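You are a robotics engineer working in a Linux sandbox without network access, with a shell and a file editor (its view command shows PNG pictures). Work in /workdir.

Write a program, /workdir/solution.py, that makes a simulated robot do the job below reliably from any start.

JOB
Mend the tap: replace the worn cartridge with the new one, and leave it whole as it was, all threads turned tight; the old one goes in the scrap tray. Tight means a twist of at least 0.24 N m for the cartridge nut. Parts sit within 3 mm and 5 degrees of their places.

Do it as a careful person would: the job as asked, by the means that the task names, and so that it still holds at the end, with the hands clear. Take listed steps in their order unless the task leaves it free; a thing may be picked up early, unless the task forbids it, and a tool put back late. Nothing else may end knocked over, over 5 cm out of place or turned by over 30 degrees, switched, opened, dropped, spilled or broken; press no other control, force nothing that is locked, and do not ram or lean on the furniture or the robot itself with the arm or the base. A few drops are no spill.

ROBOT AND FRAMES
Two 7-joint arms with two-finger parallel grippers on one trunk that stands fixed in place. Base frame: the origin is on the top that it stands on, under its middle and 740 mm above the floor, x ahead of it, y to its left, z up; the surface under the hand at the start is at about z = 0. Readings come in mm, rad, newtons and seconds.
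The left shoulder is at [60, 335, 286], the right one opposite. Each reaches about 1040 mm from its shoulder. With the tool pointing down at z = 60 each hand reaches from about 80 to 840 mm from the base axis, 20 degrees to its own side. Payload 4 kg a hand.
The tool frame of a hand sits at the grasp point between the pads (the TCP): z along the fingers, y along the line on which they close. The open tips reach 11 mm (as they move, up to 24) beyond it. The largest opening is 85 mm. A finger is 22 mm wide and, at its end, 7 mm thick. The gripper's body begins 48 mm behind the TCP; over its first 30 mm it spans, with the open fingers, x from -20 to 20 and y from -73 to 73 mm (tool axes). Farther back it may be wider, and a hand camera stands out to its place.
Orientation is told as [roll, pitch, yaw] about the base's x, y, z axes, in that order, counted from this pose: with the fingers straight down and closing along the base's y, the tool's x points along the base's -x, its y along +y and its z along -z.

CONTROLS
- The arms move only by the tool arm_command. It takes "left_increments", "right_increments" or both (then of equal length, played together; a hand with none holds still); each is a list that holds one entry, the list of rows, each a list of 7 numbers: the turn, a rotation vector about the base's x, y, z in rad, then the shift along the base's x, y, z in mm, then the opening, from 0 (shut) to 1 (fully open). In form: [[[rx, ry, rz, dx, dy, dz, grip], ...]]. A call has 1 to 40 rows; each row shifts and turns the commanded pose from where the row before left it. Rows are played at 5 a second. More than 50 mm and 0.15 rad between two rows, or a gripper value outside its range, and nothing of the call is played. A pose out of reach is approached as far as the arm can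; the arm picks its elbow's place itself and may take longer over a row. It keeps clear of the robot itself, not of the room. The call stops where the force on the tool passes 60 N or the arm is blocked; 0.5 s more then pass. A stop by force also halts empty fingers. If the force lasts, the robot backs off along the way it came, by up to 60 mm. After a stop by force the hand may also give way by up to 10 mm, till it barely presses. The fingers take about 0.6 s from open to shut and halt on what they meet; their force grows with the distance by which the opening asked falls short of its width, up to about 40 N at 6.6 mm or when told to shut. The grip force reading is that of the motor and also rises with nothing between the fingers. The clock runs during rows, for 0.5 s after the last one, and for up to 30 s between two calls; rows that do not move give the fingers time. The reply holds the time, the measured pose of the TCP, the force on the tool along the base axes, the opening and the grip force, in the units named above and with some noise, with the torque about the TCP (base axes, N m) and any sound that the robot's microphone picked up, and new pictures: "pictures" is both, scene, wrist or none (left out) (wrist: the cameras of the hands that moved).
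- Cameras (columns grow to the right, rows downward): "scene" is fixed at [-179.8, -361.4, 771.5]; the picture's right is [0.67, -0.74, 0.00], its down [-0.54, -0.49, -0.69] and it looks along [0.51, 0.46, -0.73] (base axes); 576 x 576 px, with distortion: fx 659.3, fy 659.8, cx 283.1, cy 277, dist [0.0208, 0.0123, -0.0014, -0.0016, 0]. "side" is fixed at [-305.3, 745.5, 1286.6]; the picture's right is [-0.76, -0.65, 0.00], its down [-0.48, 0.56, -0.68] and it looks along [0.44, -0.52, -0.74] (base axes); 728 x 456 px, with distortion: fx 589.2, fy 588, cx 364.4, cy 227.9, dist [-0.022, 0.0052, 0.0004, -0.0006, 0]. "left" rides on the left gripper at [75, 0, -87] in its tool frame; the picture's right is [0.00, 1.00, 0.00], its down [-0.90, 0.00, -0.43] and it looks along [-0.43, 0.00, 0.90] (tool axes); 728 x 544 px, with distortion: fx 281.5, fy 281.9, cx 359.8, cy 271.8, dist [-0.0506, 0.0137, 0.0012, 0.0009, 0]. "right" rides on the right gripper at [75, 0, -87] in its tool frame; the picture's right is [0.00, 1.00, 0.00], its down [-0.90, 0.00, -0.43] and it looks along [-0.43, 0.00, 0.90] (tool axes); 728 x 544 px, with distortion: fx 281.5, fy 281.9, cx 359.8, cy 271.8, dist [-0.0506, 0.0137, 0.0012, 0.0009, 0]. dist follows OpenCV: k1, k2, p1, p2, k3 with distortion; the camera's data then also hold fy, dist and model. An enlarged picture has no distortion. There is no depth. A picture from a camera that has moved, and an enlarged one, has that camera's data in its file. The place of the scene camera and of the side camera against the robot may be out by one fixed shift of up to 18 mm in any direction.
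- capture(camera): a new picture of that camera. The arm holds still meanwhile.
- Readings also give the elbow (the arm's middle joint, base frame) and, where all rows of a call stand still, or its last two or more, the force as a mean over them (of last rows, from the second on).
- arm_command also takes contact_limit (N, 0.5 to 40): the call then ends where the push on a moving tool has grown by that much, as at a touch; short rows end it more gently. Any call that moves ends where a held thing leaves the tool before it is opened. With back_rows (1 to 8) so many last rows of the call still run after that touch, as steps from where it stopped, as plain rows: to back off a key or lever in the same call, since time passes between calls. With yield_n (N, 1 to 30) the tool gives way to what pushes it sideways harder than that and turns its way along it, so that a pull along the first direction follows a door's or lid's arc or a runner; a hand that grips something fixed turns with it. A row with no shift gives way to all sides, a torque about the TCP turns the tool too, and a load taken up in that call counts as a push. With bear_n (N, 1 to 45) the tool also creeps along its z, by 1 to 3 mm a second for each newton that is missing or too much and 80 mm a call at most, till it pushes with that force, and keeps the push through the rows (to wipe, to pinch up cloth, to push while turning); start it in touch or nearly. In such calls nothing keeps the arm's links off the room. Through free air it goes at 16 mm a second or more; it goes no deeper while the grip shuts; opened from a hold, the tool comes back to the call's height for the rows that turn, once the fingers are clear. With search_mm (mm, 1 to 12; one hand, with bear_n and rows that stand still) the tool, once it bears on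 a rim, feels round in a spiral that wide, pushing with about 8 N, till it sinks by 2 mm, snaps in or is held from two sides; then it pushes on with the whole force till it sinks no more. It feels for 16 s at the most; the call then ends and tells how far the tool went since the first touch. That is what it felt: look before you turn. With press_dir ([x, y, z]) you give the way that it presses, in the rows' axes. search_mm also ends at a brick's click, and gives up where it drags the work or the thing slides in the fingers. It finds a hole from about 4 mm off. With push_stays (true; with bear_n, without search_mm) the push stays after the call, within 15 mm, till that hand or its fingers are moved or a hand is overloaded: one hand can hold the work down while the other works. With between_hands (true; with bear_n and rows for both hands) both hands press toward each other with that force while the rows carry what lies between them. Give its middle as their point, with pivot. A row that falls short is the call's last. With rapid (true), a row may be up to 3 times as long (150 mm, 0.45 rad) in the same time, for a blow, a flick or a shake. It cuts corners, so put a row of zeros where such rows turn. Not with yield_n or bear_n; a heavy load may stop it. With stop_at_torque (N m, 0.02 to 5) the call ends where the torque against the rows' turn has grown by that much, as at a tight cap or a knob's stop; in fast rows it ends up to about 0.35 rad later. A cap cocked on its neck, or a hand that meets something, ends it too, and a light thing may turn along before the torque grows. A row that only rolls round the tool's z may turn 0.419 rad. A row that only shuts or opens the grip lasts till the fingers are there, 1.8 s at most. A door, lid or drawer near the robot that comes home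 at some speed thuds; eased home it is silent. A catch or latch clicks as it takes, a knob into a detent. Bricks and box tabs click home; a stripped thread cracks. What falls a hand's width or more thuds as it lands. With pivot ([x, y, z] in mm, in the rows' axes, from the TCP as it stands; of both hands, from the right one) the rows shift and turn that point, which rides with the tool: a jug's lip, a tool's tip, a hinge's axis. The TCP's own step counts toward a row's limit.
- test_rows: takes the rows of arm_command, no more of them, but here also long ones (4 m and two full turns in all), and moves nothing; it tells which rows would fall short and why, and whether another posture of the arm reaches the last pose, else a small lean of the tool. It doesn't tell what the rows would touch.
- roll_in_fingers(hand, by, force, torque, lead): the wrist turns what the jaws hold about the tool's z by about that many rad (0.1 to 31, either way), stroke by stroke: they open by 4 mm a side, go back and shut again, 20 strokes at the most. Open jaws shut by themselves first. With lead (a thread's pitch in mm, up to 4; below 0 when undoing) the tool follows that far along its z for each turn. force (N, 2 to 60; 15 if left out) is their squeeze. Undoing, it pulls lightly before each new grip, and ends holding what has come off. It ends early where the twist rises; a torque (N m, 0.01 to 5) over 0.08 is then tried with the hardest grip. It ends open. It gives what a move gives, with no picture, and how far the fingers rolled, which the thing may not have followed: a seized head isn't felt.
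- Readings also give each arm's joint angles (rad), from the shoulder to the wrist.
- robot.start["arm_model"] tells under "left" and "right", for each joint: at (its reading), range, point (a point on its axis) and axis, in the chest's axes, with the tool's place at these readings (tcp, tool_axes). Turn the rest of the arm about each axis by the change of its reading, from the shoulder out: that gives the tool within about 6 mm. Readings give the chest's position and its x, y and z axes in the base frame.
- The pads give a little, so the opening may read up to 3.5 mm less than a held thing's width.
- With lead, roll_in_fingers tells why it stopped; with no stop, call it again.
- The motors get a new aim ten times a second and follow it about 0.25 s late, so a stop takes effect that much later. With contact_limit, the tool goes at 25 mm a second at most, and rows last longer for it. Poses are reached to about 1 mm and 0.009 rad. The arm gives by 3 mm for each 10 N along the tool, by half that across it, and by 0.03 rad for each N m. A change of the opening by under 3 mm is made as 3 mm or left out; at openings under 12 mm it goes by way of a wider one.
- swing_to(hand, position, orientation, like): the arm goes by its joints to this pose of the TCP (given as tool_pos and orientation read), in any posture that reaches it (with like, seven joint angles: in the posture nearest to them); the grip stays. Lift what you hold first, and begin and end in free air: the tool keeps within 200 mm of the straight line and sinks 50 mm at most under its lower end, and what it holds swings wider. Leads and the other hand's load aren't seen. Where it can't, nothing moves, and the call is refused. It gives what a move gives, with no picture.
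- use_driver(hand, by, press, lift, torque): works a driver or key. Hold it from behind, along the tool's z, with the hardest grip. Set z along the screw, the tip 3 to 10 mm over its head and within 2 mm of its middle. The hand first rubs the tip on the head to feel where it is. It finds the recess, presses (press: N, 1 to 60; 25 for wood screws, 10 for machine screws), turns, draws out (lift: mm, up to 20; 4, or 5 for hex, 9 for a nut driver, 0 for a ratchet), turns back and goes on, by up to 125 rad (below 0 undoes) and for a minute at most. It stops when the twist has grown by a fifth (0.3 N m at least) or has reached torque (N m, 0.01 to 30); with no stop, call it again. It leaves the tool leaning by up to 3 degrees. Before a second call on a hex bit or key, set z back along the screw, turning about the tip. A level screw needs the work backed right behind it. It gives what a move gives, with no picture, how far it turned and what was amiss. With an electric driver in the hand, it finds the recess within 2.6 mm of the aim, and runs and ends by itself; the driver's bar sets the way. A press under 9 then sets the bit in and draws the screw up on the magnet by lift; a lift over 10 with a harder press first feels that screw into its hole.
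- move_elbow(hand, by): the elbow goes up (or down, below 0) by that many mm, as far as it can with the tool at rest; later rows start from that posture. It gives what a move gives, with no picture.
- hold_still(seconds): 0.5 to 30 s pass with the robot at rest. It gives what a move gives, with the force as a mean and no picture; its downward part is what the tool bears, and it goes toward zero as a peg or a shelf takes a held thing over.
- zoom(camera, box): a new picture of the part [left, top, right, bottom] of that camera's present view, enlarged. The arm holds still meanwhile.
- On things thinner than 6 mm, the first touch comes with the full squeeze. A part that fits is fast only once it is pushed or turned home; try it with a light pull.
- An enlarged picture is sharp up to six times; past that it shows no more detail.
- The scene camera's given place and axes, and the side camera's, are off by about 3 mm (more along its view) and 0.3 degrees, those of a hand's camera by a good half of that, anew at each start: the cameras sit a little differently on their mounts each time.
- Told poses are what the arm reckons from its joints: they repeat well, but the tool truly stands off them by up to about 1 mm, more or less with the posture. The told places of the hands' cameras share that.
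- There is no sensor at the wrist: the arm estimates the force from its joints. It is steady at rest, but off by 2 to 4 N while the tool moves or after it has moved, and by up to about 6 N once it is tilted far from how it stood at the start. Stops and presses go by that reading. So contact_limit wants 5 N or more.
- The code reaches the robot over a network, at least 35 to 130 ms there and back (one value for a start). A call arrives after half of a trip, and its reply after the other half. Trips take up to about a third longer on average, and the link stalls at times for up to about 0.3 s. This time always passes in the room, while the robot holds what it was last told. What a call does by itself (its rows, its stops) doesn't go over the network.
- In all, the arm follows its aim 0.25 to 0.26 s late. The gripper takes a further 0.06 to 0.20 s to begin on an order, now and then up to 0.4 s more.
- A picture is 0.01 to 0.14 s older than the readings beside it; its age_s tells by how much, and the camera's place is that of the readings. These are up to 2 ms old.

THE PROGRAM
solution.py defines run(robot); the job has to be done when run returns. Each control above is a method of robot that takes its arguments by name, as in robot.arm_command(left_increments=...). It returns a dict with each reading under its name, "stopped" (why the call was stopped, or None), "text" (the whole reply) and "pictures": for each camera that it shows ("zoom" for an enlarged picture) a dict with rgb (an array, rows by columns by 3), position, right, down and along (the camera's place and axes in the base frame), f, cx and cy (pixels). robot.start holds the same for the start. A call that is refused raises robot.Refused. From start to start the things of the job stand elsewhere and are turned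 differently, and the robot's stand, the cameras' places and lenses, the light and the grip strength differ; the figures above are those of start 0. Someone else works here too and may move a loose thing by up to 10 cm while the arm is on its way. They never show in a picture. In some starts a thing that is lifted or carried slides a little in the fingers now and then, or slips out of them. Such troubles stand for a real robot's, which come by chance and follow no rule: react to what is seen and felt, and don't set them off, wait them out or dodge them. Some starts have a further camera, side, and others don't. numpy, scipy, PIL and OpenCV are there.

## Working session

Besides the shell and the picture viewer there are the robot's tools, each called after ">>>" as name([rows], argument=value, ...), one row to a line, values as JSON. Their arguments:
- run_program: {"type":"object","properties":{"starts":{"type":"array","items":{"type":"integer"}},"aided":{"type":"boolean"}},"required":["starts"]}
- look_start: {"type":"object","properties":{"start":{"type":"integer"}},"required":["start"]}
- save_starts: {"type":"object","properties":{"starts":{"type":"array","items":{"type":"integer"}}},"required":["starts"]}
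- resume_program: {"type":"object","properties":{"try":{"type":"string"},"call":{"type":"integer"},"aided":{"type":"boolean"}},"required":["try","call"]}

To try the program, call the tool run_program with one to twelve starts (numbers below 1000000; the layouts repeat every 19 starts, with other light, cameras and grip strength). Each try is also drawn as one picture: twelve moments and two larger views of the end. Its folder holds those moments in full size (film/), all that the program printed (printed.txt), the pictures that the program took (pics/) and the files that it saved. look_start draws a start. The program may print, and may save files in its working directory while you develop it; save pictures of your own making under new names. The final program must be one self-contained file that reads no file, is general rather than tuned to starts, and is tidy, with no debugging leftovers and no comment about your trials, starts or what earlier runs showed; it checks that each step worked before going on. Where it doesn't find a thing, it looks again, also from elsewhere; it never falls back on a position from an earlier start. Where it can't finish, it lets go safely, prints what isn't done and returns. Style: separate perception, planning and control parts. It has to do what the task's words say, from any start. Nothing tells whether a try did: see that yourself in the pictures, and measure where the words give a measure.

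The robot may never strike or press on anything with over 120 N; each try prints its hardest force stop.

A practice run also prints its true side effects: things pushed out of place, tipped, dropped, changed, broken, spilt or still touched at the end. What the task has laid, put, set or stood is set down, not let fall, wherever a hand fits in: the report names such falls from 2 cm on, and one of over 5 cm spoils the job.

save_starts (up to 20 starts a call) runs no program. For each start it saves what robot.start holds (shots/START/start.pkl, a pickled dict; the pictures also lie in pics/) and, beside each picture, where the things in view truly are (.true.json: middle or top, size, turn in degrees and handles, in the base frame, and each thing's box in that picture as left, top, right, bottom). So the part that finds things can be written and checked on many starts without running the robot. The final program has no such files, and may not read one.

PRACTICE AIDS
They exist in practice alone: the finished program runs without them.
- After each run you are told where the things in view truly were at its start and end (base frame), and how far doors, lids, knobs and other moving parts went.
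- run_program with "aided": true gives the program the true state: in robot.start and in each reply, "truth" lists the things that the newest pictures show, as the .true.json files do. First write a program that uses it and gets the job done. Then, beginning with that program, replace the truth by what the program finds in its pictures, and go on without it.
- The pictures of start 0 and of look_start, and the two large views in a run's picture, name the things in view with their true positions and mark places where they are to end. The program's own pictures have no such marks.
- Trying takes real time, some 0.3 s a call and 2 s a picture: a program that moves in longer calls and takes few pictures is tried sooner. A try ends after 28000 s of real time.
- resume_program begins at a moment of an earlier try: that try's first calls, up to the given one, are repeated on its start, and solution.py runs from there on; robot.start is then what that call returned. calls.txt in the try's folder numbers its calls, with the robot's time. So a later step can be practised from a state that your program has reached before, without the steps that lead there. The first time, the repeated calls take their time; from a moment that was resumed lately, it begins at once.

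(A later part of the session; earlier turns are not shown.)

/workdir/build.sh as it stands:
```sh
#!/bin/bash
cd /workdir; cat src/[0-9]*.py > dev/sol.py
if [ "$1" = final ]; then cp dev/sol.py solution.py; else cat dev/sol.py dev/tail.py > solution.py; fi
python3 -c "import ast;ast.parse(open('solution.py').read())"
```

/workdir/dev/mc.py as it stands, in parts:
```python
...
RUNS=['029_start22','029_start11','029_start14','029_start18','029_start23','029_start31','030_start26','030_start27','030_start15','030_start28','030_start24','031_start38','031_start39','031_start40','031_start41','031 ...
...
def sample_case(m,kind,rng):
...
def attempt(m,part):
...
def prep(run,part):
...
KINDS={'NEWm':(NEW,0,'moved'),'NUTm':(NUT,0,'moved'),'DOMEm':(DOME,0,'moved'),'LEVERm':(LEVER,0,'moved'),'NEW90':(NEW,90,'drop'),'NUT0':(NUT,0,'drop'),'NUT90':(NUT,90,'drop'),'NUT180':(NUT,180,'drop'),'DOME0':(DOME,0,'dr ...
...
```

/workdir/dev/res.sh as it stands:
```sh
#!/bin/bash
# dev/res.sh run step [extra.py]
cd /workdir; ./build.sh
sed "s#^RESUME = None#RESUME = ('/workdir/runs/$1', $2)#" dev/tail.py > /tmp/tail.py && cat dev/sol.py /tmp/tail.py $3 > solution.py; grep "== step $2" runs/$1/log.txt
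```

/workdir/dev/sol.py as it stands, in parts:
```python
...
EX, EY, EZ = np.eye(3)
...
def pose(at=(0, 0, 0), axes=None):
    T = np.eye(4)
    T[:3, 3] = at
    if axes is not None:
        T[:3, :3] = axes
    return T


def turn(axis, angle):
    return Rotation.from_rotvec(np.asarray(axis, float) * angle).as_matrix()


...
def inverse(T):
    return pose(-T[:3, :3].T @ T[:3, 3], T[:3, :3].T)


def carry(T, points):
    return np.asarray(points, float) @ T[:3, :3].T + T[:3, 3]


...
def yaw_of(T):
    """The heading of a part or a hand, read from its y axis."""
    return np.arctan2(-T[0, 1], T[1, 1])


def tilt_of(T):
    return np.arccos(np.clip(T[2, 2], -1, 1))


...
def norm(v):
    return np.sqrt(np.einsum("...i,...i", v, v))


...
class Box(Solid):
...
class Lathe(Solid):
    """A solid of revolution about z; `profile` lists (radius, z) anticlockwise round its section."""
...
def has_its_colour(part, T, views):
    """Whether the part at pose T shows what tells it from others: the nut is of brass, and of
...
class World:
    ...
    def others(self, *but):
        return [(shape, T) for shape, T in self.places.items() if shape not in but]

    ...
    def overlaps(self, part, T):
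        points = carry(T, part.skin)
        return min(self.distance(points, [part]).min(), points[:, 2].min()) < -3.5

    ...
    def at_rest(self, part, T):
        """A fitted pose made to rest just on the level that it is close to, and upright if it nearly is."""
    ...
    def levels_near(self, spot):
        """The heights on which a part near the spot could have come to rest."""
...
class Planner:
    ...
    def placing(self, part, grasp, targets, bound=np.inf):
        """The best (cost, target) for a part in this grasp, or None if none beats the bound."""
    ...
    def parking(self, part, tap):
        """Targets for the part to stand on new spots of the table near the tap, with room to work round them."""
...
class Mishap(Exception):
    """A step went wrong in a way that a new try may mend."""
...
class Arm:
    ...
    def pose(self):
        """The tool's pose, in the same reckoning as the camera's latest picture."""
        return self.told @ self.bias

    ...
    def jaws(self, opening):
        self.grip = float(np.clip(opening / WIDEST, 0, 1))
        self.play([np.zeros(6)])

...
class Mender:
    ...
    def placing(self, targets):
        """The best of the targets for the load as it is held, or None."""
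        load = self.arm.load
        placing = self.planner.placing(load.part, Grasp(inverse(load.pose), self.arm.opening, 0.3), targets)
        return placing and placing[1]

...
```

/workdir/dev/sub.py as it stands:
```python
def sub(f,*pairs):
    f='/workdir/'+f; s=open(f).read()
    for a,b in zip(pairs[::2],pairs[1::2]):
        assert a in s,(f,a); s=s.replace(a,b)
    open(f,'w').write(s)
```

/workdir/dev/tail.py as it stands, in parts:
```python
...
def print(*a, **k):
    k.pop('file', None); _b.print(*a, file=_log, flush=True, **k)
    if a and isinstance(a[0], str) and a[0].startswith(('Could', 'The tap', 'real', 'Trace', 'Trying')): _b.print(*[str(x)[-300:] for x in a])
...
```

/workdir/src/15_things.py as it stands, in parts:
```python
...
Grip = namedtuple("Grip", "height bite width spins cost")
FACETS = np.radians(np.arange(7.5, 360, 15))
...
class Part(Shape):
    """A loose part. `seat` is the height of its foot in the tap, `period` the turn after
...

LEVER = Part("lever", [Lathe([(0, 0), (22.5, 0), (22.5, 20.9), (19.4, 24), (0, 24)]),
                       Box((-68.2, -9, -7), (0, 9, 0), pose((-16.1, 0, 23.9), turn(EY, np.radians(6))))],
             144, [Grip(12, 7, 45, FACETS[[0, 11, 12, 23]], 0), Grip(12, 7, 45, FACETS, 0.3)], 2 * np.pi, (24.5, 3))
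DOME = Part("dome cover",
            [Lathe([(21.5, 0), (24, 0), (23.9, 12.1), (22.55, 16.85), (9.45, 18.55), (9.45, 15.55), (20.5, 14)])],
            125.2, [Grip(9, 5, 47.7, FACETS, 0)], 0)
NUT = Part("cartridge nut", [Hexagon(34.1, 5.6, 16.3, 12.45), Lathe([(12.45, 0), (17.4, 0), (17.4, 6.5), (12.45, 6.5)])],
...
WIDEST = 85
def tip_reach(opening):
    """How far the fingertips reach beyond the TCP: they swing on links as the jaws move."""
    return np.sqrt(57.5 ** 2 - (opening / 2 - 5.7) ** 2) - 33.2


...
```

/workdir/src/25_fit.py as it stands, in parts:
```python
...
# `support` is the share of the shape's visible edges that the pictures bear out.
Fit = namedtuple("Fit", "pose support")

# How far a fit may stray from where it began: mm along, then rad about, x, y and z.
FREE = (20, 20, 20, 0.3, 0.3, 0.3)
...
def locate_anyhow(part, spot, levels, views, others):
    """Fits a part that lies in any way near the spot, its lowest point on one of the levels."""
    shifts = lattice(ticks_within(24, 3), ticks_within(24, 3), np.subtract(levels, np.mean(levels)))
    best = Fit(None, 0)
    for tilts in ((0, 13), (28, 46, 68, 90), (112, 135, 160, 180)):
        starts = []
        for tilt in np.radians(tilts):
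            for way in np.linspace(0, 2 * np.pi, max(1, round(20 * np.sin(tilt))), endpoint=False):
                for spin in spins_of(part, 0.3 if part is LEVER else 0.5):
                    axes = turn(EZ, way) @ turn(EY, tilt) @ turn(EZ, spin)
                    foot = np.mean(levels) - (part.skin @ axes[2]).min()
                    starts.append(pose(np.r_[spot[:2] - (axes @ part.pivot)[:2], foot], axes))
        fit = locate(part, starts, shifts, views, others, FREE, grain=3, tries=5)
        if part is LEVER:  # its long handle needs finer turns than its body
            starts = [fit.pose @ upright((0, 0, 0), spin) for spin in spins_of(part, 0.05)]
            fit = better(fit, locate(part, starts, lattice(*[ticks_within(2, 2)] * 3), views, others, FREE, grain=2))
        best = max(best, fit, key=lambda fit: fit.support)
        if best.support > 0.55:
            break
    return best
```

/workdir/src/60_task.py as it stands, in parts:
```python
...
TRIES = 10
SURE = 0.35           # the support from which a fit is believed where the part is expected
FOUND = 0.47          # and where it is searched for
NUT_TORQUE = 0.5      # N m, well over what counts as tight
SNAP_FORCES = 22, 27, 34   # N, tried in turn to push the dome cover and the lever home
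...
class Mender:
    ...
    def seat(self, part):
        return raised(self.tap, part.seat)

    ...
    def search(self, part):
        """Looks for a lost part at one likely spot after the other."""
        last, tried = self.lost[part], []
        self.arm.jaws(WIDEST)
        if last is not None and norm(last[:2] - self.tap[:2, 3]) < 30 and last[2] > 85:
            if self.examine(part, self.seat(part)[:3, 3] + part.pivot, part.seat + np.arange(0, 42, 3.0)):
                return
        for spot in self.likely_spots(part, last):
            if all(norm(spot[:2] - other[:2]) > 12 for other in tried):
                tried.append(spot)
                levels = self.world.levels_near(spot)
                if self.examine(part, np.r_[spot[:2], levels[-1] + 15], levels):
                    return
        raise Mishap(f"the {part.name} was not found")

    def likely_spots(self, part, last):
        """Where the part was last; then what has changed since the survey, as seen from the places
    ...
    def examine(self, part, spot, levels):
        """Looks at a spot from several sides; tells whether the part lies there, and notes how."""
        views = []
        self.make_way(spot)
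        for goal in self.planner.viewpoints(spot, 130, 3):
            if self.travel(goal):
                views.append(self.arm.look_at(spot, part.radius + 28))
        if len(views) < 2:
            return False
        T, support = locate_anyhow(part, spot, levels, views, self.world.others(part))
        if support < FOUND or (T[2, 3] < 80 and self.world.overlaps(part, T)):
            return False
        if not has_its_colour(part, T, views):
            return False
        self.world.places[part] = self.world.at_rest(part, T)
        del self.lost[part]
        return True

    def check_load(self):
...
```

View /tmp/m.png

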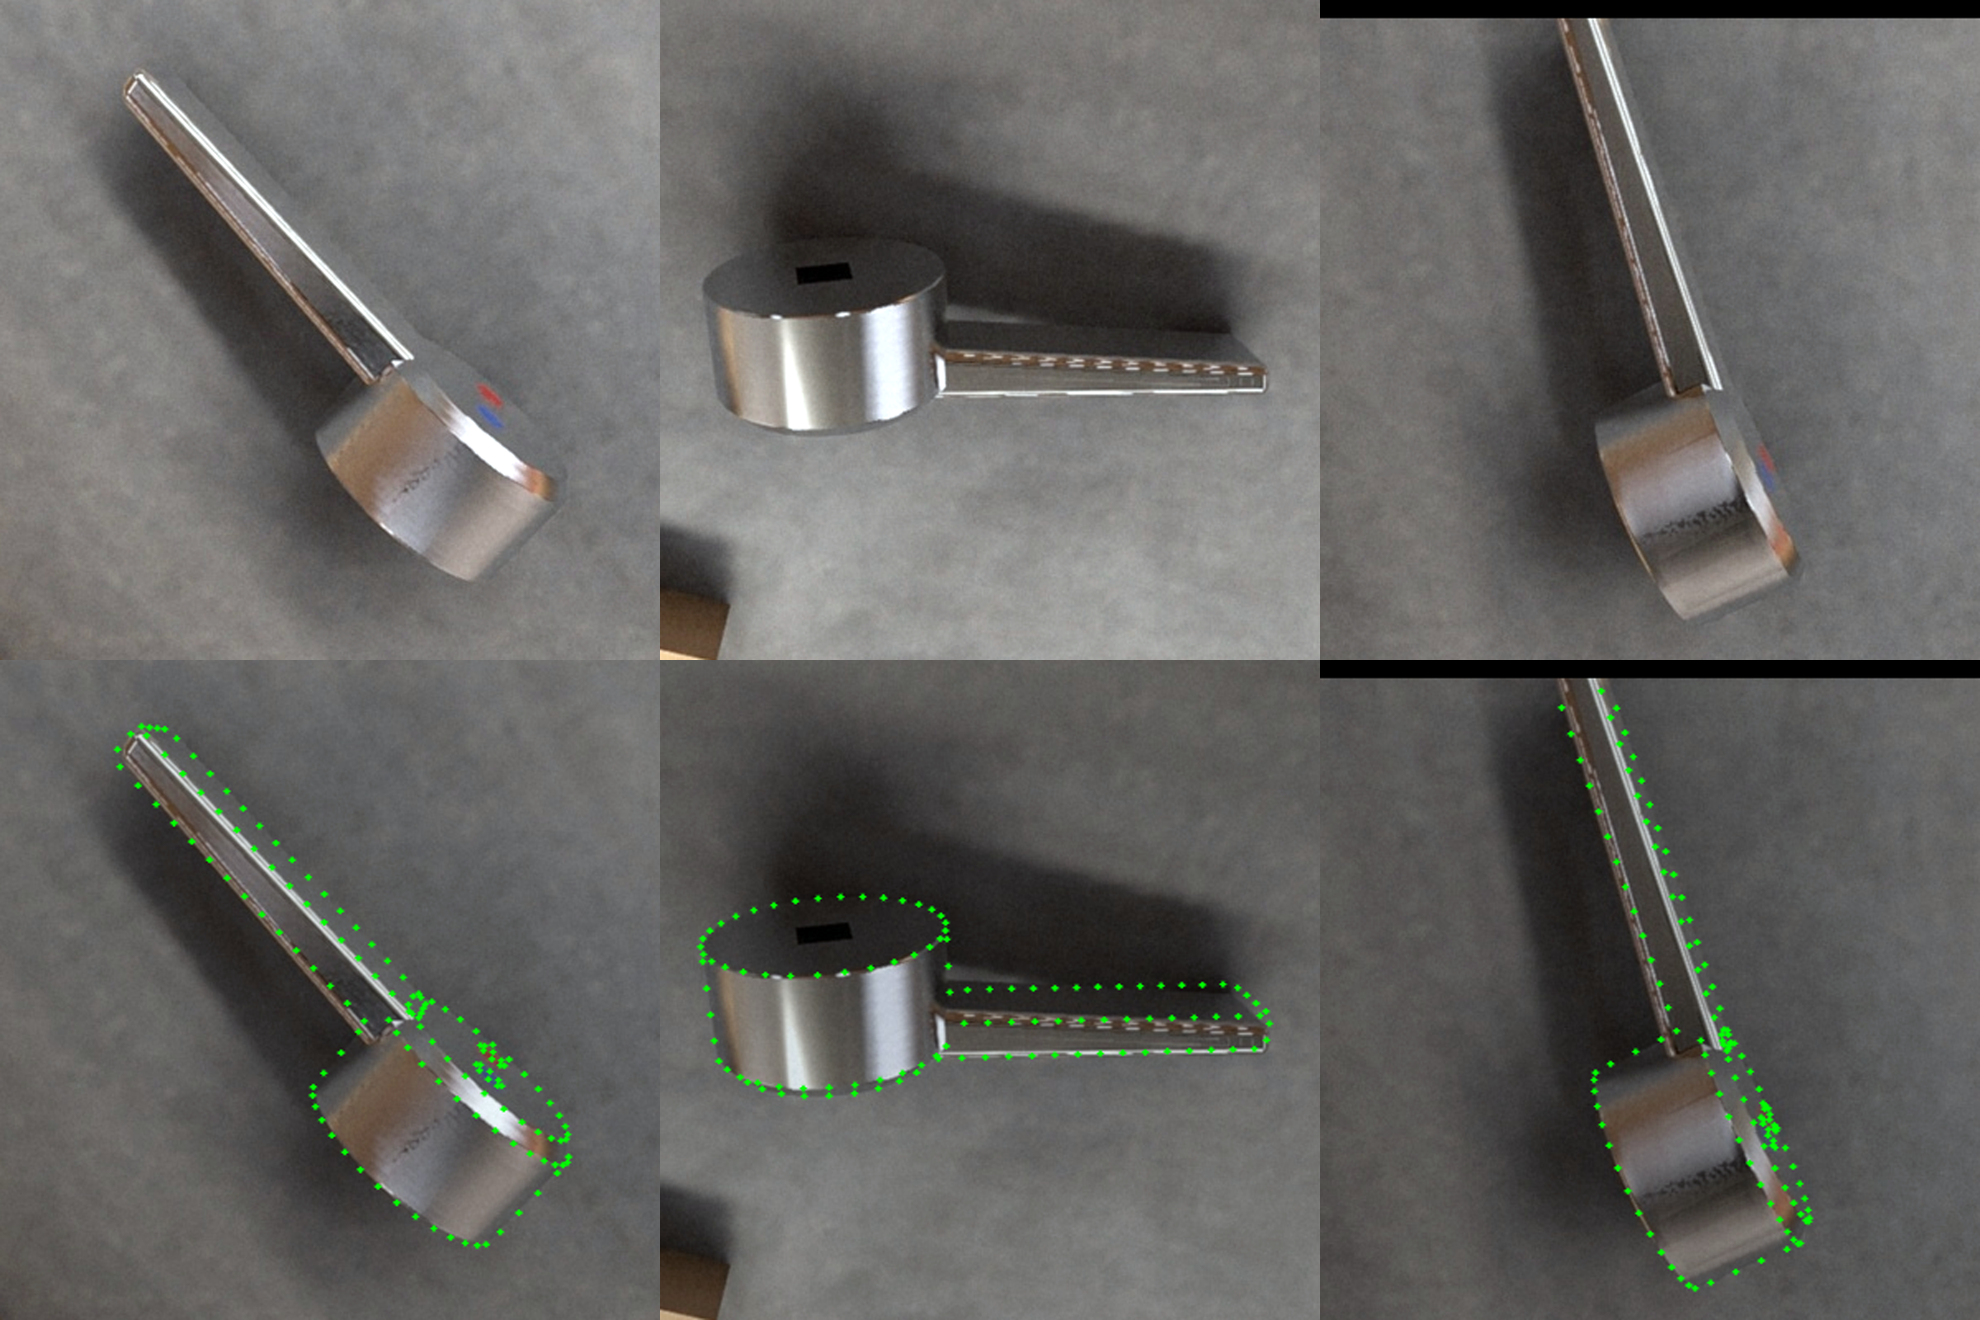

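```bash
cd /workdir; python3 - <<'E'
import sys; sys.path.insert(0,'dev')
from sub import sub
sub('src/60_task.py',
'''        """Looks for a lost part at one likely spot after the other."""
        last, tried = self.lost[part], []
        self.arm.jaws(WIDEST)
        if last is not None and norm(last[:2] - self.tap[:2, 3]) < 30 and last[2] > 85:
            if self.examine(part, self.seat(part)[:3, 3] + part.pivot, part.seat + np.arange(0, 42, 3.0)):
                return
        for spot in self.likely_spots(part, last):
            if all(norm(spot[:2] - other[:2]) > 12 for other in tried):
                tried.append(spot)
                levels = self.world.levels_near(spot)
                if self.examine(part, np.r_[spot[:2], levels[-1] + 15], levels):
                    return
        raise Mishap(f"the {part.name} was not found")
''',
'''        """Looks for a lost part till it is plainly seen, or else takes the best of what was seen."""
        self.arm.jaws(WIDEST)
        best = NO_FIT
        for fit in self.candidates(part, self.lost[part]):
            best = max(best, fit, key=lambda fit: fit.support)
            if best.support >= PLAIN:
                break
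        if best.support < SURE:
            raise Mishap(f"the {part.name} was not found")
        self.world.places[part] = self.world.at_rest(part, best.pose)
        del self.lost[part]

    def candidates(self, part, last):
        """Fits of a part that was last at the given point, at one likely spot after the other."""
        if last is not None and norm(last[:2] - self.tap[:2, 3]) < 30 and last[2] > 85:
            yield self.examine(part, self.seat(part)[:3, 3] + part.pivot, part.seat + np.arange(0, 42, 3.0))
        tried = []
        for spot in self.likely_spots(part, last):
            if all(norm(spot[:2] - other[:2]) > 12 for other in tried):
                tried.append(spot)
                levels = self.world.levels_near(spot)
                yield self.examine(part, np.r_[spot[:2], levels[-1] + 15], levels)
''',
'''        """Looks at a spot from several sides; tells whether the part lies there, and notes how."""''',
'''        """Looks at a spot from several sides, and fits the part to what lies there."""''',
'''        if len(views) < 2:
            return False
        T, support = locate_anyhow(part, spot, levels, views, self.world.others(part))
        if support < FOUND or (T[2, 3] < 80 and self.world.overlaps(part, T)):
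            return False
        if not has_its_colour(part, T, views):
            return False
        self.world.places[part] = self.world.at_rest(part, T)
        del self.lost[part]
        return True
''',
'''        fit = locate_anyhow(part, spot, levels, views, self.world.others(part)) if len(views) > 1 else NO_FIT
        if fit.support < SURE or fit.pose[2, 3] < 80 and self.world.overlaps(part, fit.pose):
            return NO_FIT
        return fit if has_its_colour(part, fit.pose, views) else NO_FIT
''',
'''SURE = 0.35           # the support from which a fit is believed where the part is expected
FOUND = 0.47          # and where it is searched for
''',
'''SURE = 0.35           # the support from which a fit is believed
PLAIN = 0.47          # and from which a search looks no further
''')
sub('src/25_fit.py',
'''Fit = namedtuple("Fit", "pose support")
''','''Fit = namedtuple("Fit", "pose support")
NO_FIT = Fit(None, 0)
''','''    best = Fit(None, 0)
''','''    best = NO_FIT
''')
E
grep -h "anyhow" runs/0[34]*/log.txt | awk '{print $3, $(NF-1)}' | sed 's/s=//' | sort -k1,1 -k2,2n | awk '{a[$1]=a[$1]" "$2} END{for(k in a) print k, a[k]}'
```

```text
NUT  0.01 0.02 0.02 0.05 0.15 0.24 0.25 0.25 0.64 0.65 0.66 0.66 0.66 0.67 0.68 0.68 0.69 0.69 0.71 0.73 0.73 0.76
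NEW  0.08 0.12 0.16 0.31 0.55 0.55 0.57 0.58 0.59 0.59 0.60 0.60 0.60 0.60 0.60 0.61 0.61 0.61 0.62 0.62 0.62 0.62 0.62 0.62 0.62 0.63 0.63 0.63 0.63 0.64 0.64 0.64 0.64 0.65 0.65 0.65 0.65 0.65 0.66 0.66 0.66 0.66 0.66 0.66 0.66 0.66 0.67 0.67 0.67 0.67 0.67 0.67 0.68 0.68 0.68 0.69 0.70 0.70 0.71 0.72
LEVER  0.08 0.09 0.17 0.18 0.19 0.21 0.22 0.24 0.25 0.25 0.25 0.26 0.27 0.27 0.27 0.27 0.29 0.40 0.42 0.55 0.56 0.58 0.58 0.58 0.59 0.60 0.61 0.63 0.67 0.73
DOME  0.08 0.11 0.31 0.63 0.63 0.67 0.71 0.77
```

```bash
cd /workdir; dev/res.sh 044_start78 7; ls runs/044_start78 | head -5; head -3 runs/044_start78/calls.txt
```

```text
== step 7 done (push on the dome cover) call 433 t=902
calls.txt
f01.pkl
f01_anyhow_NEW.jpg
f02.pkl
f02_standing_LEVER.jpg
1 9.3 s swing_to
2 10.9 s arm_command
3 11.0 s capture
```

>>> resume_program(try="044_start78", call=433)

```text
start 78: the program ran to its end; ended at 1023 s after 59 calls; force stops 0; side effects: none; picture: runs/045_start78/film.png
truly, at the start (base frame, mm): new cartridge middle [555.0, -47.0, 34.0], turned 108.0 degrees; dome cover middle [320.0, 120.0, 134.0], turned -90.0 degrees; tap lever middle [289.0, 120.0, 160.0], turned -90.0 degrees; scrap top [188.0, -75.0, 4.0], turned -111.0 degrees; leaflet middle [650.0, 306.0, 133.0], turned -85.0 degrees; scrap tray middle [188.0, -75.0, 15.0], turned -111.0 degrees
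truly, at the end (base frame, mm): new cartridge middle [320.0, 120.0, 121.0], turned -90.0 degrees; dome cover middle [320.0, 120.0, 134.0], turned 61.0 degrees; tap lever middle [565.0, -254.0, 25.0], turned -148.0 degrees; worn cartridge middle [159.0, -72.0, 38.0], turned -138.0 degrees; scrap top [157.0, -73.0, 4.0], turned -95.0 degrees; pine offcut middle [660.0, -240.0, 10.0], turned -91.0 degrees
Could not push on the lever: there is no way to take hold of the lever.
real 186s cpu 33s calls 31 mem 222 MB
```

```bash
cd /workdir; cut -c1-230 runs/045_start78/log.txt
```

```text
  grasp ('LEVER', None) [0.0s]
  parking (65, [(479, -260, 2.3), (499, -200, 2.7), (479, -320, 2.8)]) [0.0s]
    t907 r arm_ {} (478.46 -260.55 270.37|y52.5 t0.3) w60.1 F[ 0.6 -1.4 -0.9] q[ 0.83  0.4   0.97  1.64 -0.35  1.27 -2.03]  
    t911 r arm_ {} (478.92 -260.06 269.24|y121.6 t0.1) w60.1 F[ 2.   1.4 -0.8] q[ 0.64  0.35  0.66  1.62 -0.22  1.25 -0.96]  
    t914 r arm_ {} (480.10 -260.18 270.28|y-170.0 t0.0) w60.1 F[ 1.8  0.  -0.6] q[ 0.47  0.32  0.42  1.61 -0.14  1.24  0.15]  
    t919 r arm_ {} (480.11 -260.03 270.19|y-55.4 t0.0) w60.1 F[ 1.3 -0.2 -1. ] q[ 0.19  0.31  0.04  1.61 -0.01  1.22  2.03]  
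  parking (86, [(459, -320, 1.6), (439, -380, 1.9), (459, -260, 1.9)]) [0.0s]
  grasp ('LEVER', ('w45 p150 c0.4', '(137.62 -199.38 28.51|y-48.7 t151.6)')) [1.4s]
    t926 r arm_ {} (120.42 -175.45 80.44|y-48.8 t151.6) w60.1 F[ 1.3  1.3 -1.5] q[ 1.32  0.54 -0.44  2.39  0.59  0.82  0.02]  
    t927 r arm_ {} (120.52 -175.65 81.25|y-48.7 t151.7) w60.1 F[ 1.8  0.4 -0.7] q[ 1.32  0.54 -0.44  2.39  0.59  0.82  0.02]  
  #1 near LEVER (145.22 -207.82 22.63|y168.2 t175.0) s=0.58  [0.1s]
    t928 r arm_ {} (132.11 -190.14 55.96|y-49.4 t152.6) w60.5 F[ 0.2  1.3 -0.5] q[ 1.31  0.6  -0.37  2.45  0.69  0.69 -0.03]  
    t930 r arm_ {'contact_limit': 9} (141.22 -202.15 28.06|y-49.3 t152.9) w60.1 F[ 1.5 -0.2  0.2] q[ 1.35  0.69 -0.26  2.51  0.85  0.55 -0.15]  
    t931 r arm_ {} (140.21 -202.05 27.96|y-48.9 t152.9) w60.1 F[ 0.6  0.2 -1.2] q[ 1.37  0.69 -0.26  2.52  0.87  0.55 -0.18]  
    t932 r arm_ {} (140.12 -202.25 27.96|y-49.3 t153.0) w60.1 F[ 0.8  0.1 -0.5] q[ 1.35  0.69 -0.26  2.51  0.85  0.55 -0.15]  
    t933 r arm_ {} (140.51 -202.44 27.86|y-49.3 t152.5) w44.3 F[ 1.1  0.8 -0.9] q[ 1.35  0.69 -0.27  2.5   0.85  0.56 -0.15]  
    t936 r arm_ {} (140.01 -202.54 87.66|y-49.5 t152.4) w44.3 F[ 1.5  0.6 -1.1] q[ 1.22  0.48 -0.43  2.47  0.61  0.78  0.09]  
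  #2 held LEVER (142.70 -205.79 84.58|y168.0 t174.9) s=0.64 moved [ 3.11 -0.05 -0.67] [0.03 0.26 0.19] [0.3s]
    t944 r arm_ {} (510.90 -215.40 66.18|y98.0 t128.3) w44.3 F[ 1.8 -1.9 -2.4] q[ 1.1   1.13  0.73  1.49  0.16  1.11 -2.1 ]  
  #3 held LEVER (511.42 -218.86 62.13|y-76.0 t98.1) s=0.57 moved [ 0.03 -0.07  0.15] [ 0.   -0.35 -0.12] [0.3s]
    t948 r arm_ {'contact_limit': 12} (516.76 -263.42 41.95|y98.0 t128.2) w44.3 F[ 1.6  1.  -1.6] q[ 1.05  1.16  0.74  1.58  0.17  0.97 -2.1 ]  
  #4 held LEVER (517.24 -265.10 37.54|y-75.2 t98.5) s=0.56 moved [-0.1  -0.07  0.07] [-0.02 -0.47 -0.63] [0.2s]
    t949 r arm_ {} (516.68 -262.33 41.95|y97.2 t127.3) w44.3 F[ 0.1 -1.6 -2.2] q[ 1.05  1.17  0.75  1.57  0.17  0.98 -2.12]  
    t950 r arm_ {} (516.37 -262.54 41.66|y97.7 t127.9) w44.3 F[-0.4 -0.2 -1.2] q[ 1.06  1.16  0.75  1.59  0.17  0.96 -2.11]  
    t952 r arm_ {'contact_limit': 6} (517.58 -262.63 27.75|y97.3 t127.3) w44.3 F[ 2.   1.  -0.2] q[ 1.05  1.2   0.74  1.56  0.16  0.97 -2.13]  
  lower_to -1.98 (518.06 -265.06 23.18|y-76.7 t97.6) [2.7s]
    t953 r arm_ {} (517.58 -262.63 27.65|y97.3 t127.3) w60.8 F[ 1.4 -0.2  0.5] q[ 1.05  1.2   0.74  1.56  0.16  0.97 -2.12]  
    t954 r arm_ {} (511.68 -215.43 64.15|y97.3 t127.3) w60.8 F[ 2.7 -2.3 -1.2] q[ 1.11  1.15  0.74  1.48  0.15  1.12 -2.12]  
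    t956 r arm_ {} (510.58 -216.13 63.95|y97.2 t127.3) w85.0 F[ 2.1 -1.6 -0.7] q[ 1.11  1.15  0.74  1.48  0.15  1.12 -2.12]  
    t958 r move {'by': 300} (510.78 -215.63 63.85|y97.3 t127.3) w85.0 F[ 0.3 -1.8 -0.6] q[ 0.78  1.03  0.13  1.47  0.67  1.29 -2.54]  ['right hand out of reach, approached as far as the arm can: row 1']
    t961 r arm_ {} (518.88 -281.40 145.28|y72.4 t0.0) w85.0 F[ 1.7  0.9 -1.7] q[ 0.04  0.54 -0.1   1.7   0.06  0.91 -2.04]  
    t966 r arm_ {} (519.62 -280.90 143.99|y-173.4 t0.2) w85.0 F[ 2.8  1.4 -1.9] q[-0.29  0.63 -0.62  1.68  0.43  0.98 -0.37]  
    t971 r arm_ {} (519.29 -280.42 145.38|y-35.6 t0.2) w85.0 F[-0.2  2.4 -1.3] q[-0.56  0.9  -1.22  1.67  0.89  1.24  1.66]  
  #5 anyhow LEVER (529.54 -257.32 22.62|y-56.7 t90.1) s=0.48  [22.3s]
  grasp ('LEVER', None) [0.0s]
  parking (85, [(459, -320, 1.6), (439, -380, 1.9), (459, -260, 1.9)]) [0.0s]
  grasp ('LEVER', None) [0.1s]
    t996 r move {'by': 300} (519.40 -280.80 145.54|y-35.5 t0.3) w85.0 F[ 0.   1.6 -1.4] q[ 0.04  0.54 -0.09  1.69  0.07  0.92  2.36]  ['right hand out of reach, approached as far as the arm can: row 1']
    t1005 r arm_ {} (529.28 -257.75 270.04|y75.2 t0.1) w85.0 F[ 1.1  0.7 -1.6] q[ 0.68  0.51  0.86  1.46 -0.39  1.34 -1.63]  
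    t1009 r arm_ {} (529.87 -256.87 269.82|y-170.9 t0.2) w85.0 F[ 0.4  0.8 -1.4] q[ 0.41  0.44  0.39  1.44 -0.16  1.3   0.15]  
    t1013 r arm_ {} (529.26 -257.27 270.50|y-101.7 t0.0) w85.0 F[ 2.3  0.3 -1.3] q[ 0.21  0.42  0.1   1.44 -0.04  1.28  1.25]  
    t1016 r arm_ {} (530.29 -257.94 270.01|y-33.1 t0.0) w85.0 F[-0.2 -0.3 -0.9] q[ 0.05  0.44 -0.15  1.43  0.07  1.29  2.36]  
  grasp ('LEVER', None) [0.1s]
    t1018 r arm_ {} (530.26 -257.55 270.15|y-33.2 t0.0) w13.7 F[-0.1 -0.3 -0.9] q[ 0.05  0.44 -0.15  1.43  0.07  1.29  2.36]  
  grasp ('LEVER', None) [0.1s]
  grasp ('LEVER', None) [0.1s]
  grasp ('LEVER', None) [0.1s]
  grasp ('LEVER', None) [0.1s]
  grasp ('LEVER', None) [0.1s]
  grasp ('LEVER', None) [0.1s]
  grasp ('LEVER', None) [0.1s]
  grasp ('LEVER', None) [0.1s]
  grasp ('LEVER', None) [0.1s]
  grasp ('LEVER', None) [0.1s]
  grasp ('LEVER', None) [0.1s]
  grasp ('LEVER', None) [0.1s]
  grasp ('LEVER', None) [0.1s]
  grasp ('LEVER', None) [0.1s]
  grasp ('LEVER', None) [0.1s]
  grasp ('LEVER', None) [0.1s]
  grasp ('LEVER', None) [0.1s]
  grasp ('LEVER', None) [0.1s]
  grasp ('LEVER', None) [0.1s]
  grasp ('LEVER', None) [0.1s]
  grasp ('LEVER', None) [0.1s]
  grasp ('LEVER', None) [0.1s]
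  grasp ('LEVER', None) [0.1s]
  grasp ('LEVER', None) [0.1s]
  grasp ('LEVER', None) [0.1s]
  grasp ('LEVER', None) [0.1s]
  grasp ('LEVER', None) [0.1s]
  grasp ('LEVER', None) [0.1s]
  grasp ('LEVER', None) [0.1s]
  grasp ('LEVER', None) [0.1s]
  grasp ('LEVER', None) [0.1s]
  grasp ('LEVER', None) [0.1s]
  grasp ('LEVER', None) [0.1s]
  grasp ('LEVER', None) [0.1s]
  grasp ('LEVER', None) [0.1s]
  grasp ('LEVER', None) [0.1s]
  grasp ('LEVER', None) [0.1s]
  grasp ('LEVER', None) [0.1s]
Could not push on the lever: there is no way to take hold of the lever.
Not done: push on the lever.
    t1022 r arm_ {} (529.96 -257.45 299.85|y-33.2 t0.0) w13.7 F[ 0.7  0.6 -1. ] q[ 0.05  0.42 -0.15  1.36  0.06  1.37  2.36]  
real 186s cpu 33s calls 31 mem 222 MB
```

View /workdir/runs/045_start78/film.png

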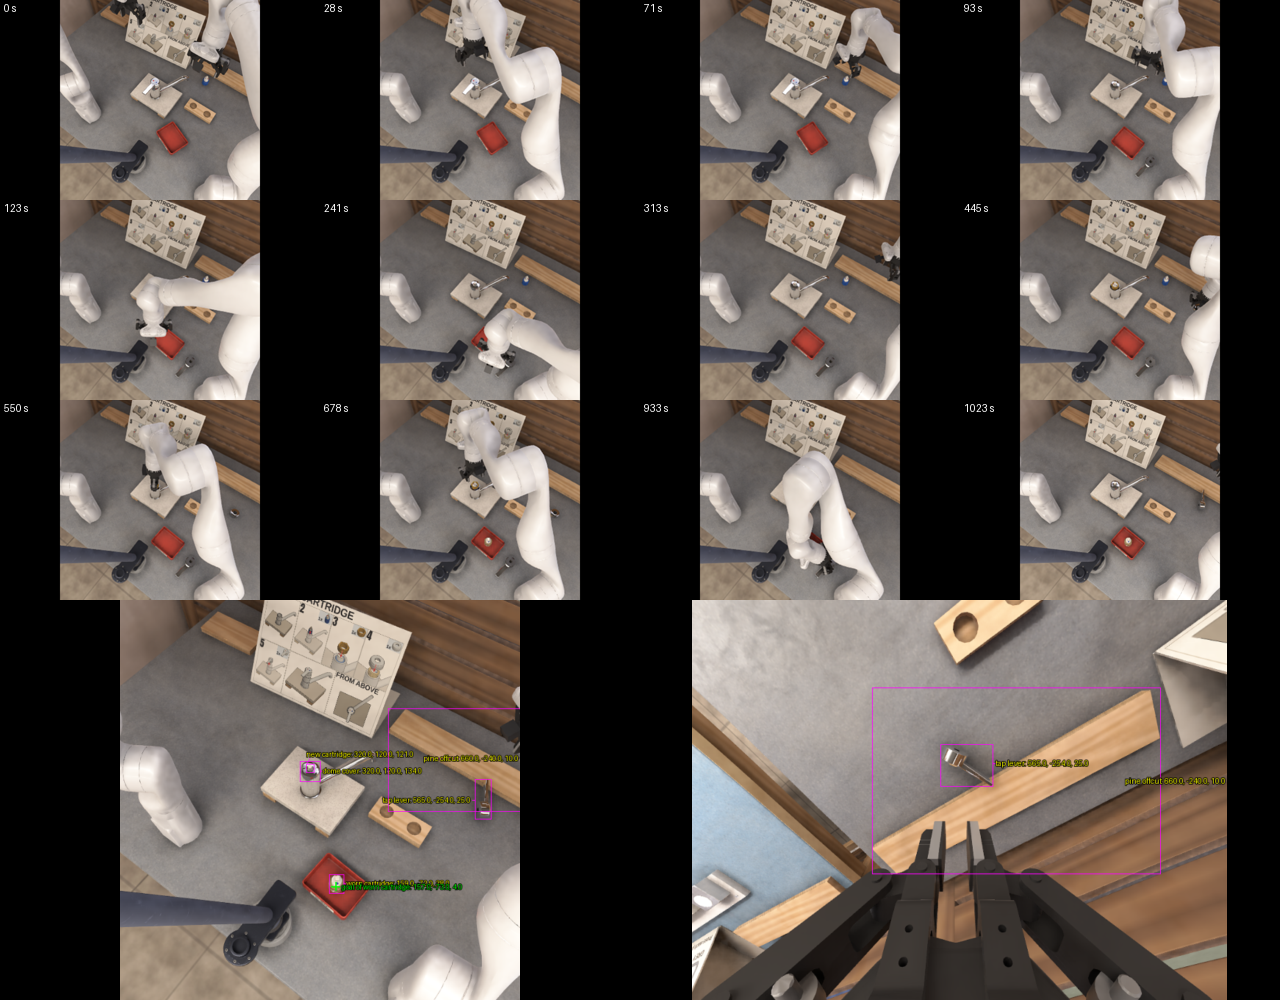

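```bash
cd /workdir; cat dev/mc.py
```

```text
import sys; sys.path.insert(0,'/workdir/dev')
from state import *
from multiprocessing import Pool
RUNS=['029_start22','029_start11','029_start14','029_start18','029_start23','029_start31','030_start26','030_start27','030_start15','030_start28','030_start24','031_start38','031_start39','031_start40','031_start41','031_start44','031_start48']
def lie(part,tilt,at,rng):
    ax=turn(EZ,rng.uniform(0,7))@turn(EY,np.radians(tilt))@turn(EZ,rng.uniform(0,7) if part is not LEVER else 0)
    return pose(np.r_[at-(ax@part.pivot)[:2],-(part.skin@ax[2]).min()],ax)
def sample_case(m,kind,rng):
    part,tilt,src=kind
    for _ in range(300):
        if src=='moved': c=carry(m.world.places[part],part.pivot)[:2]; d=rng.uniform(55,100)
        else:
            c0=carry(m.world.places[part],part.pivot)[:2]; c=m.tap[:2,3]; d=40+abs(rng.normal(0,140))
        a=rng.uniform(0,7); T=lie(part,tilt,c+d*np.array([np.cos(a),np.sin(a)]),rng)
        pts=carry(T,part.skin); top=pts.copy(); top[:,2]=25
        up=raised(T,38)
        if SLAB.distance(carry(inverse(m.tap),carry(T,part.pivot)*(1,1,0)+30*EZ))<-7 and m.world.distance(carry(up,part.skin)+EZ*3,[part]).min()>1: return up
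        if m.world.distance(pts,[part]).min()>2 and m.world.distance(top,[part]).min()>2 and m.world.table.height(pts).max()<10: return T
def attempt(m,part):
    pl=m.planner; T=m.world.places[part]; start=m.arm.pose
    turns=np.arange(0,2*np.pi,np.pi/6) if part in (NUT,DOME) else [0]
    for how,ts,p in (('direct',[Target(m.seat(part)@upright((0,0,0),a)) for a in turns],0.3),('park',None,np.pi)):
        ts=ts or pl.parking(part,m.tap)
        for _ in range(6):
            g=pl.grasp(part,T,ts,p)
            if not g: break
            goal=backed(T@g.pose,STAND_OFF)
            if next(pl.routes(start,goal,50),None): return how,g
            pl.reach.barred.append(goal)
    return 'NONE',None
def prep(run,part):
    m=state(run,4); m.work_with(m.arm.side); m.mind(m.arm,m.idle); m.arm.reach.barred=[]
    for q in (LEVER,DOME,NUT): m.world.places.pop(q)
    m.tap0=m.tap
    for q in (LEVER,DOME,NUT): m.world.places[q]=min(m.planner.parking(q,m.tap),key=lambda t:t.cost).pose
    for q in (NEW,NUT,DOME,LEVER):
        if q is part: break
        m.world.places[q]=m.seat(q)
    return m
KINDS={'NEWm':(NEW,0,'moved'),'NUTm':(NUT,0,'moved'),'DOMEm':(DOME,0,'moved'),'LEVERm':(LEVER,0,'moved'),'NEW90':(NEW,90,'drop'),'NUT0':(NUT,0,'drop'),'NUT90':(NUT,90,'drop'),'NUT180':(NUT,180,'drop'),'DOME0':(DOME,0,'drop'),'DOME180':(DOME,180,'drop'),'LEVER0':(LEVER,0,'drop'),'LEVER180':(LEVER,176,'drop')}
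def job(a):
    run,name,n=a; kind=KINDS[name]; part=kind[0]; rng=np.random.default_rng(abs(sum(map(ord,run+name)))); out=[]
    m=prep(run,part); T0=m.world.places[part]
    if name=='NEWm' and tilt_of(T0)>1: kind=(NEW,90,'moved')
    for k in range(n):
        m.world.places[part]=T0; T=m.world.places[part]=sample_case(m,kind,rng); m.arm.reach.barred=[]; t0=time.time()
        how,g=attempt(m,part); c=carry(T,part.pivot)
        out.append((name,how,run,carry(inverse(m.tap),c).round()[:2].tolist(),round(norm(c[:2]-m.arm.reach.shoulder[:2])),round(time.time()-t0,1),T))
    return out
if __name__=='__main__':
    names=sys.argv[2:] or KINDS
    R=[]
    for k in names:
        with Pool(2) as p: R+=sum(p.map(job,[(r,k,int(sys.argv[1])) for r in RUNS],1),[])
        pickle.dump(R,open('/tmp/mc.pkl','wb'))
        print(k,dict(collections.Counter(r[1] for r in R if r[0]==k)),'max %.0fs'%max(r[5] for r in R if r[0]==k),' '.join('%s%s/%d'%(r[2][9:],[int(x) for x in r[3]],r[4]) for r in R if r[0]==k and r[1]=='NONE').replace(', ',','),flush=True)
```

```bash
cd /workdir; cp dev/sol.py /tmp/sol_before.py; python3 - <<'E'
import sys; sys.path.insert(0,'dev')
from sub import sub
sub('dev/mc.py',"turn(EZ,rng.uniform(0,7) if part is not LEVER else 0)","turn(EZ,rng.uniform(0,7) if part is not LEVER else rng.choice([-1,1])*np.radians(99.3) if tilt==90 else 0)",
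"'LEVER180':","'LEVER90':(LEVER,90,'drop'),'LEVER180':")
sub('src/15_things.py',
'''LEVER = Part("lever", [Lathe([(0, 0), (22.5, 0), (22.5, 20.9), (19.4, 24), (0, 24)]),
                       Box((-68.2, -9, -7), (0, 9, 0), pose((-16.1, 0, 23.9), turn(EY, np.radians(6))))],
             144, [Grip(12, 7, 45, FACETS[[0, 11, 12, 23]], 0), Grip(12, 7, 45, FACETS, 0.3)], 2 * np.pi, (24.5, 3))
''',
'''LEVER = Part("lever",
             [Lathe([(0, 0), (22.5, 0), (22.5, 20.9), (19.4, 24), (0, 24)]),
              Box((-68.2, -9, -7), (0, 9, 0), pose((-16.1, 0, 23.9), turn(EY, np.radians(6))))],
             144, [Grip(12, 7, 45, FACETS[[0, 11, 12, 23]], 0), Grip(12, 7, 45, FACETS, 0.3),
                   Grip(3, 5, 45, FACETS, 0.9)], 2 * np.pi, (24.5, 3))
''')
E
./build.sh; cat > /tmp/t6.py <<'E'
import sys; sys.path.insert(0,'/workdir/dev')
from mc import *
rng=np.random.default_rng(1)
for run in RUNS[:10]:
    m=prep(run,LEVER); pl=m.planner; T0=m.world.places[LEVER]
    for k in range(2):
        m.world.places[LEVER]=T0; T=m.world.places[LEVER]=sample_case(m,KINDS[sys.argv[1]],rng); m.arm.reach.barred=[]; t0=time.time()
        how,g=attempt(m,LEVER)
        if g:
            pg=pl.placing(LEVER,g,pl.parking(LEVER,m.tap)); H=T@g.pose; H2=pg[1]@g.pose
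            print(run,how,'h %.1f p%.0f c%.1f spin %.0f'%(carry(g.pose,(0,0,tip_reach(45)-6))[2],np.degrees(g.pitch),g.cost,np.degrees(yaw_of(g.pose))),'lean %.0f'%(180-np.degrees(tilt_of(H))),'-> tip %.0f lean %.0f low %.1f cost %.1f handle up %.2f'%(np.degrees(tilt_of(pg[1])),180-np.degrees(tilt_of(H2)),carry(pg[1],LEVER.skin)[:,2].min(),pg[0],-pg[1][2,0]),'%.1fs'%(time.time()-t0),flush=True)
        else: print(run,how,carry(inverse(m.tap),carry(T,LEVER.pivot)).round())
E
python3 /tmp/t6.py LEVER90
```

```text
029_start22 park h 3.5 p60 c0.9 spin -112 lean 33 -> tip 17 lean 43 low 4.4 cost 4.5 handle up -0.11 2.4s
029_start22 park h 3.3 p75 c0.9 spin 82 lean 15 -> tip 16 lean 59 low 5.7 cost 5.6 handle up -0.04 1.0s
029_start11 park h 3.0 p90 c1.7 spin -83 lean 2 -> tip 38 lean 52 low 0.0 cost 9.7 handle up -0.08 1.9s
029_start11 park h 3.3 p75 c0.9 spin -83 lean 15 -> tip 23 lean 52 low 2.8 cost 7.9 handle up -0.05 0.8s
029_start14 park h 3.3 p75 c0.9 spin -83 lean 15 -> tip 11 lean 64 low 7.4 cost 5.7 handle up -0.03 0.9s
029_start14 NONE [114. -64.  23.]
029_start18 park h 3.0 p90 c1.0 spin 112 lean 32 -> tip 31 lean 59 low 0.0 cost 7.0 handle up 0.20 1.8s
029_start18 park h 11.7 p75 c1.2 spin -53 lean 32 -> tip 16 lean 59 low 0.0 cost 4.9 handle up -0.17 0.8s
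029_start23 park h 3.5 p60 c0.9 spin -68 lean 33 -> tip 8 lean 52 low 8.2 cost 5.5 handle up -0.06 1.0s
029_start23 park h 3.3 p75 c0.9 spin 98 lean 15 -> tip 32 lean 43 low 0.0 cost 7.2 handle up -0.07 1.7s
029_start31 park h 3.0 p90 c0.9 spin 98 lean 2 -> tip 38 lean 52 low 0.0 cost 9.2 handle up -0.08 1.0s
029_start31 NONE [-65. 278.  23.]
030_start26 park h 3.5 p60 c0.9 spin 112 lean 33 -> tip 17 lean 43 low 4.4 cost 5.0 handle up -0.11 2.1s
030_start26 NONE [ 71. -66.  61.]
030_start27 park h 3.0 p90 c0.9 spin -83 lean 2 -> tip 47 lean 43 low 0.0 cost 9.5 handle up -0.10 2.1s
030_start27 park h 3.3 p75 c1.0 spin 53 lean 32 -> tip 32 lean 43 low 0.0 cost 7.3 handle up -0.32 2.7s
030_start15 park h 3.0 p90 c0.9 spin 98 lean 2 -> tip 38 lean 52 low 0.0 cost 8.8 handle up -0.08 1.5s
030_start15 park h 2.7 p105 c0.9 spin 68 lean 20 -> tip 46 lean 59 low 0.0 cost 11.0 handle up -0.28 2.5s
030_start28 park h 12.0 p90 c0.4 spin 128 lean 28 -> tip 38 lean 52 low 0.0 cost 7.4 handle up -0.38 2.5s
030_start28 NONE [-33.  53.  61.]
```

```bash
cd /workdir; dev/res.sh 044_start78 7
```

```text
== step 7 done (push on the dome cover) call 433 t=902
```

>>> resume_program(try="044_start78", call=433)

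```text
start 78: the program ran to its end; ended at 2907 s after 701 calls; force stops 0; side effects: none; picture: runs/046_start78/film.png
truly, at the start (base frame, mm): new cartridge middle [555.0, -47.0, 34.0], turned 108.0 degrees; dome cover middle [320.0, 120.0, 134.0], turned -90.0 degrees; tap lever middle [289.0, 120.0, 160.0], turned -90.0 degrees; scrap top [188.0, -75.0, 4.0], turned -111.0 degrees; leaflet middle [650.0, 306.0, 133.0], turned -85.0 degrees; scrap tray middle [188.0, -75.0, 15.0], turned -111.0 degrees
truly, at the end (base frame, mm): new cartridge middle [320.0, 120.0, 121.0], turned -90.0 degrees; dome cover middle [320.0, 120.0, 134.0], turned 61.0 degrees; tap lever middle [498.0, -339.0, 18.0], turned -63.0 degrees; worn cartridge middle [159.0, -72.0, 38.0], turned -138.0 degrees; scrap top [157.0, -73.0, 4.0], turned -95.0 degrees; scrap tray middle [157.0, -73.0, 15.0], turned -95.0 degrees; leaflet middle [650.0, 306.0, 133.0], turned -85.0 degrees
Trying again: the fingers met something on their way round the lever.
Trying again: the lever has slipped out of the fingers.
Trying again: the lever was not found.
Trying again: the lever was not found.
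Trying again: the lever was not found.
Trying again: the lever was not found.
Traceback               ~~~~~~~~~~~~~~~~~~~~~~~~~~~~^^^^^^^^^^^^^
  File "solution.py", line 2446, in g
    if r.get('t', 0) > self.start.get('t', 0) + CAP: raise KeyboardInterrupt('time cap')
                                                     ^^^^^^^^^^^^^^^^^^^^^^^^^^^^^^^^^^^
KeyboardInterrupt: time cap

real 3229s cpu 1025s calls 225 mem 439 MB
```

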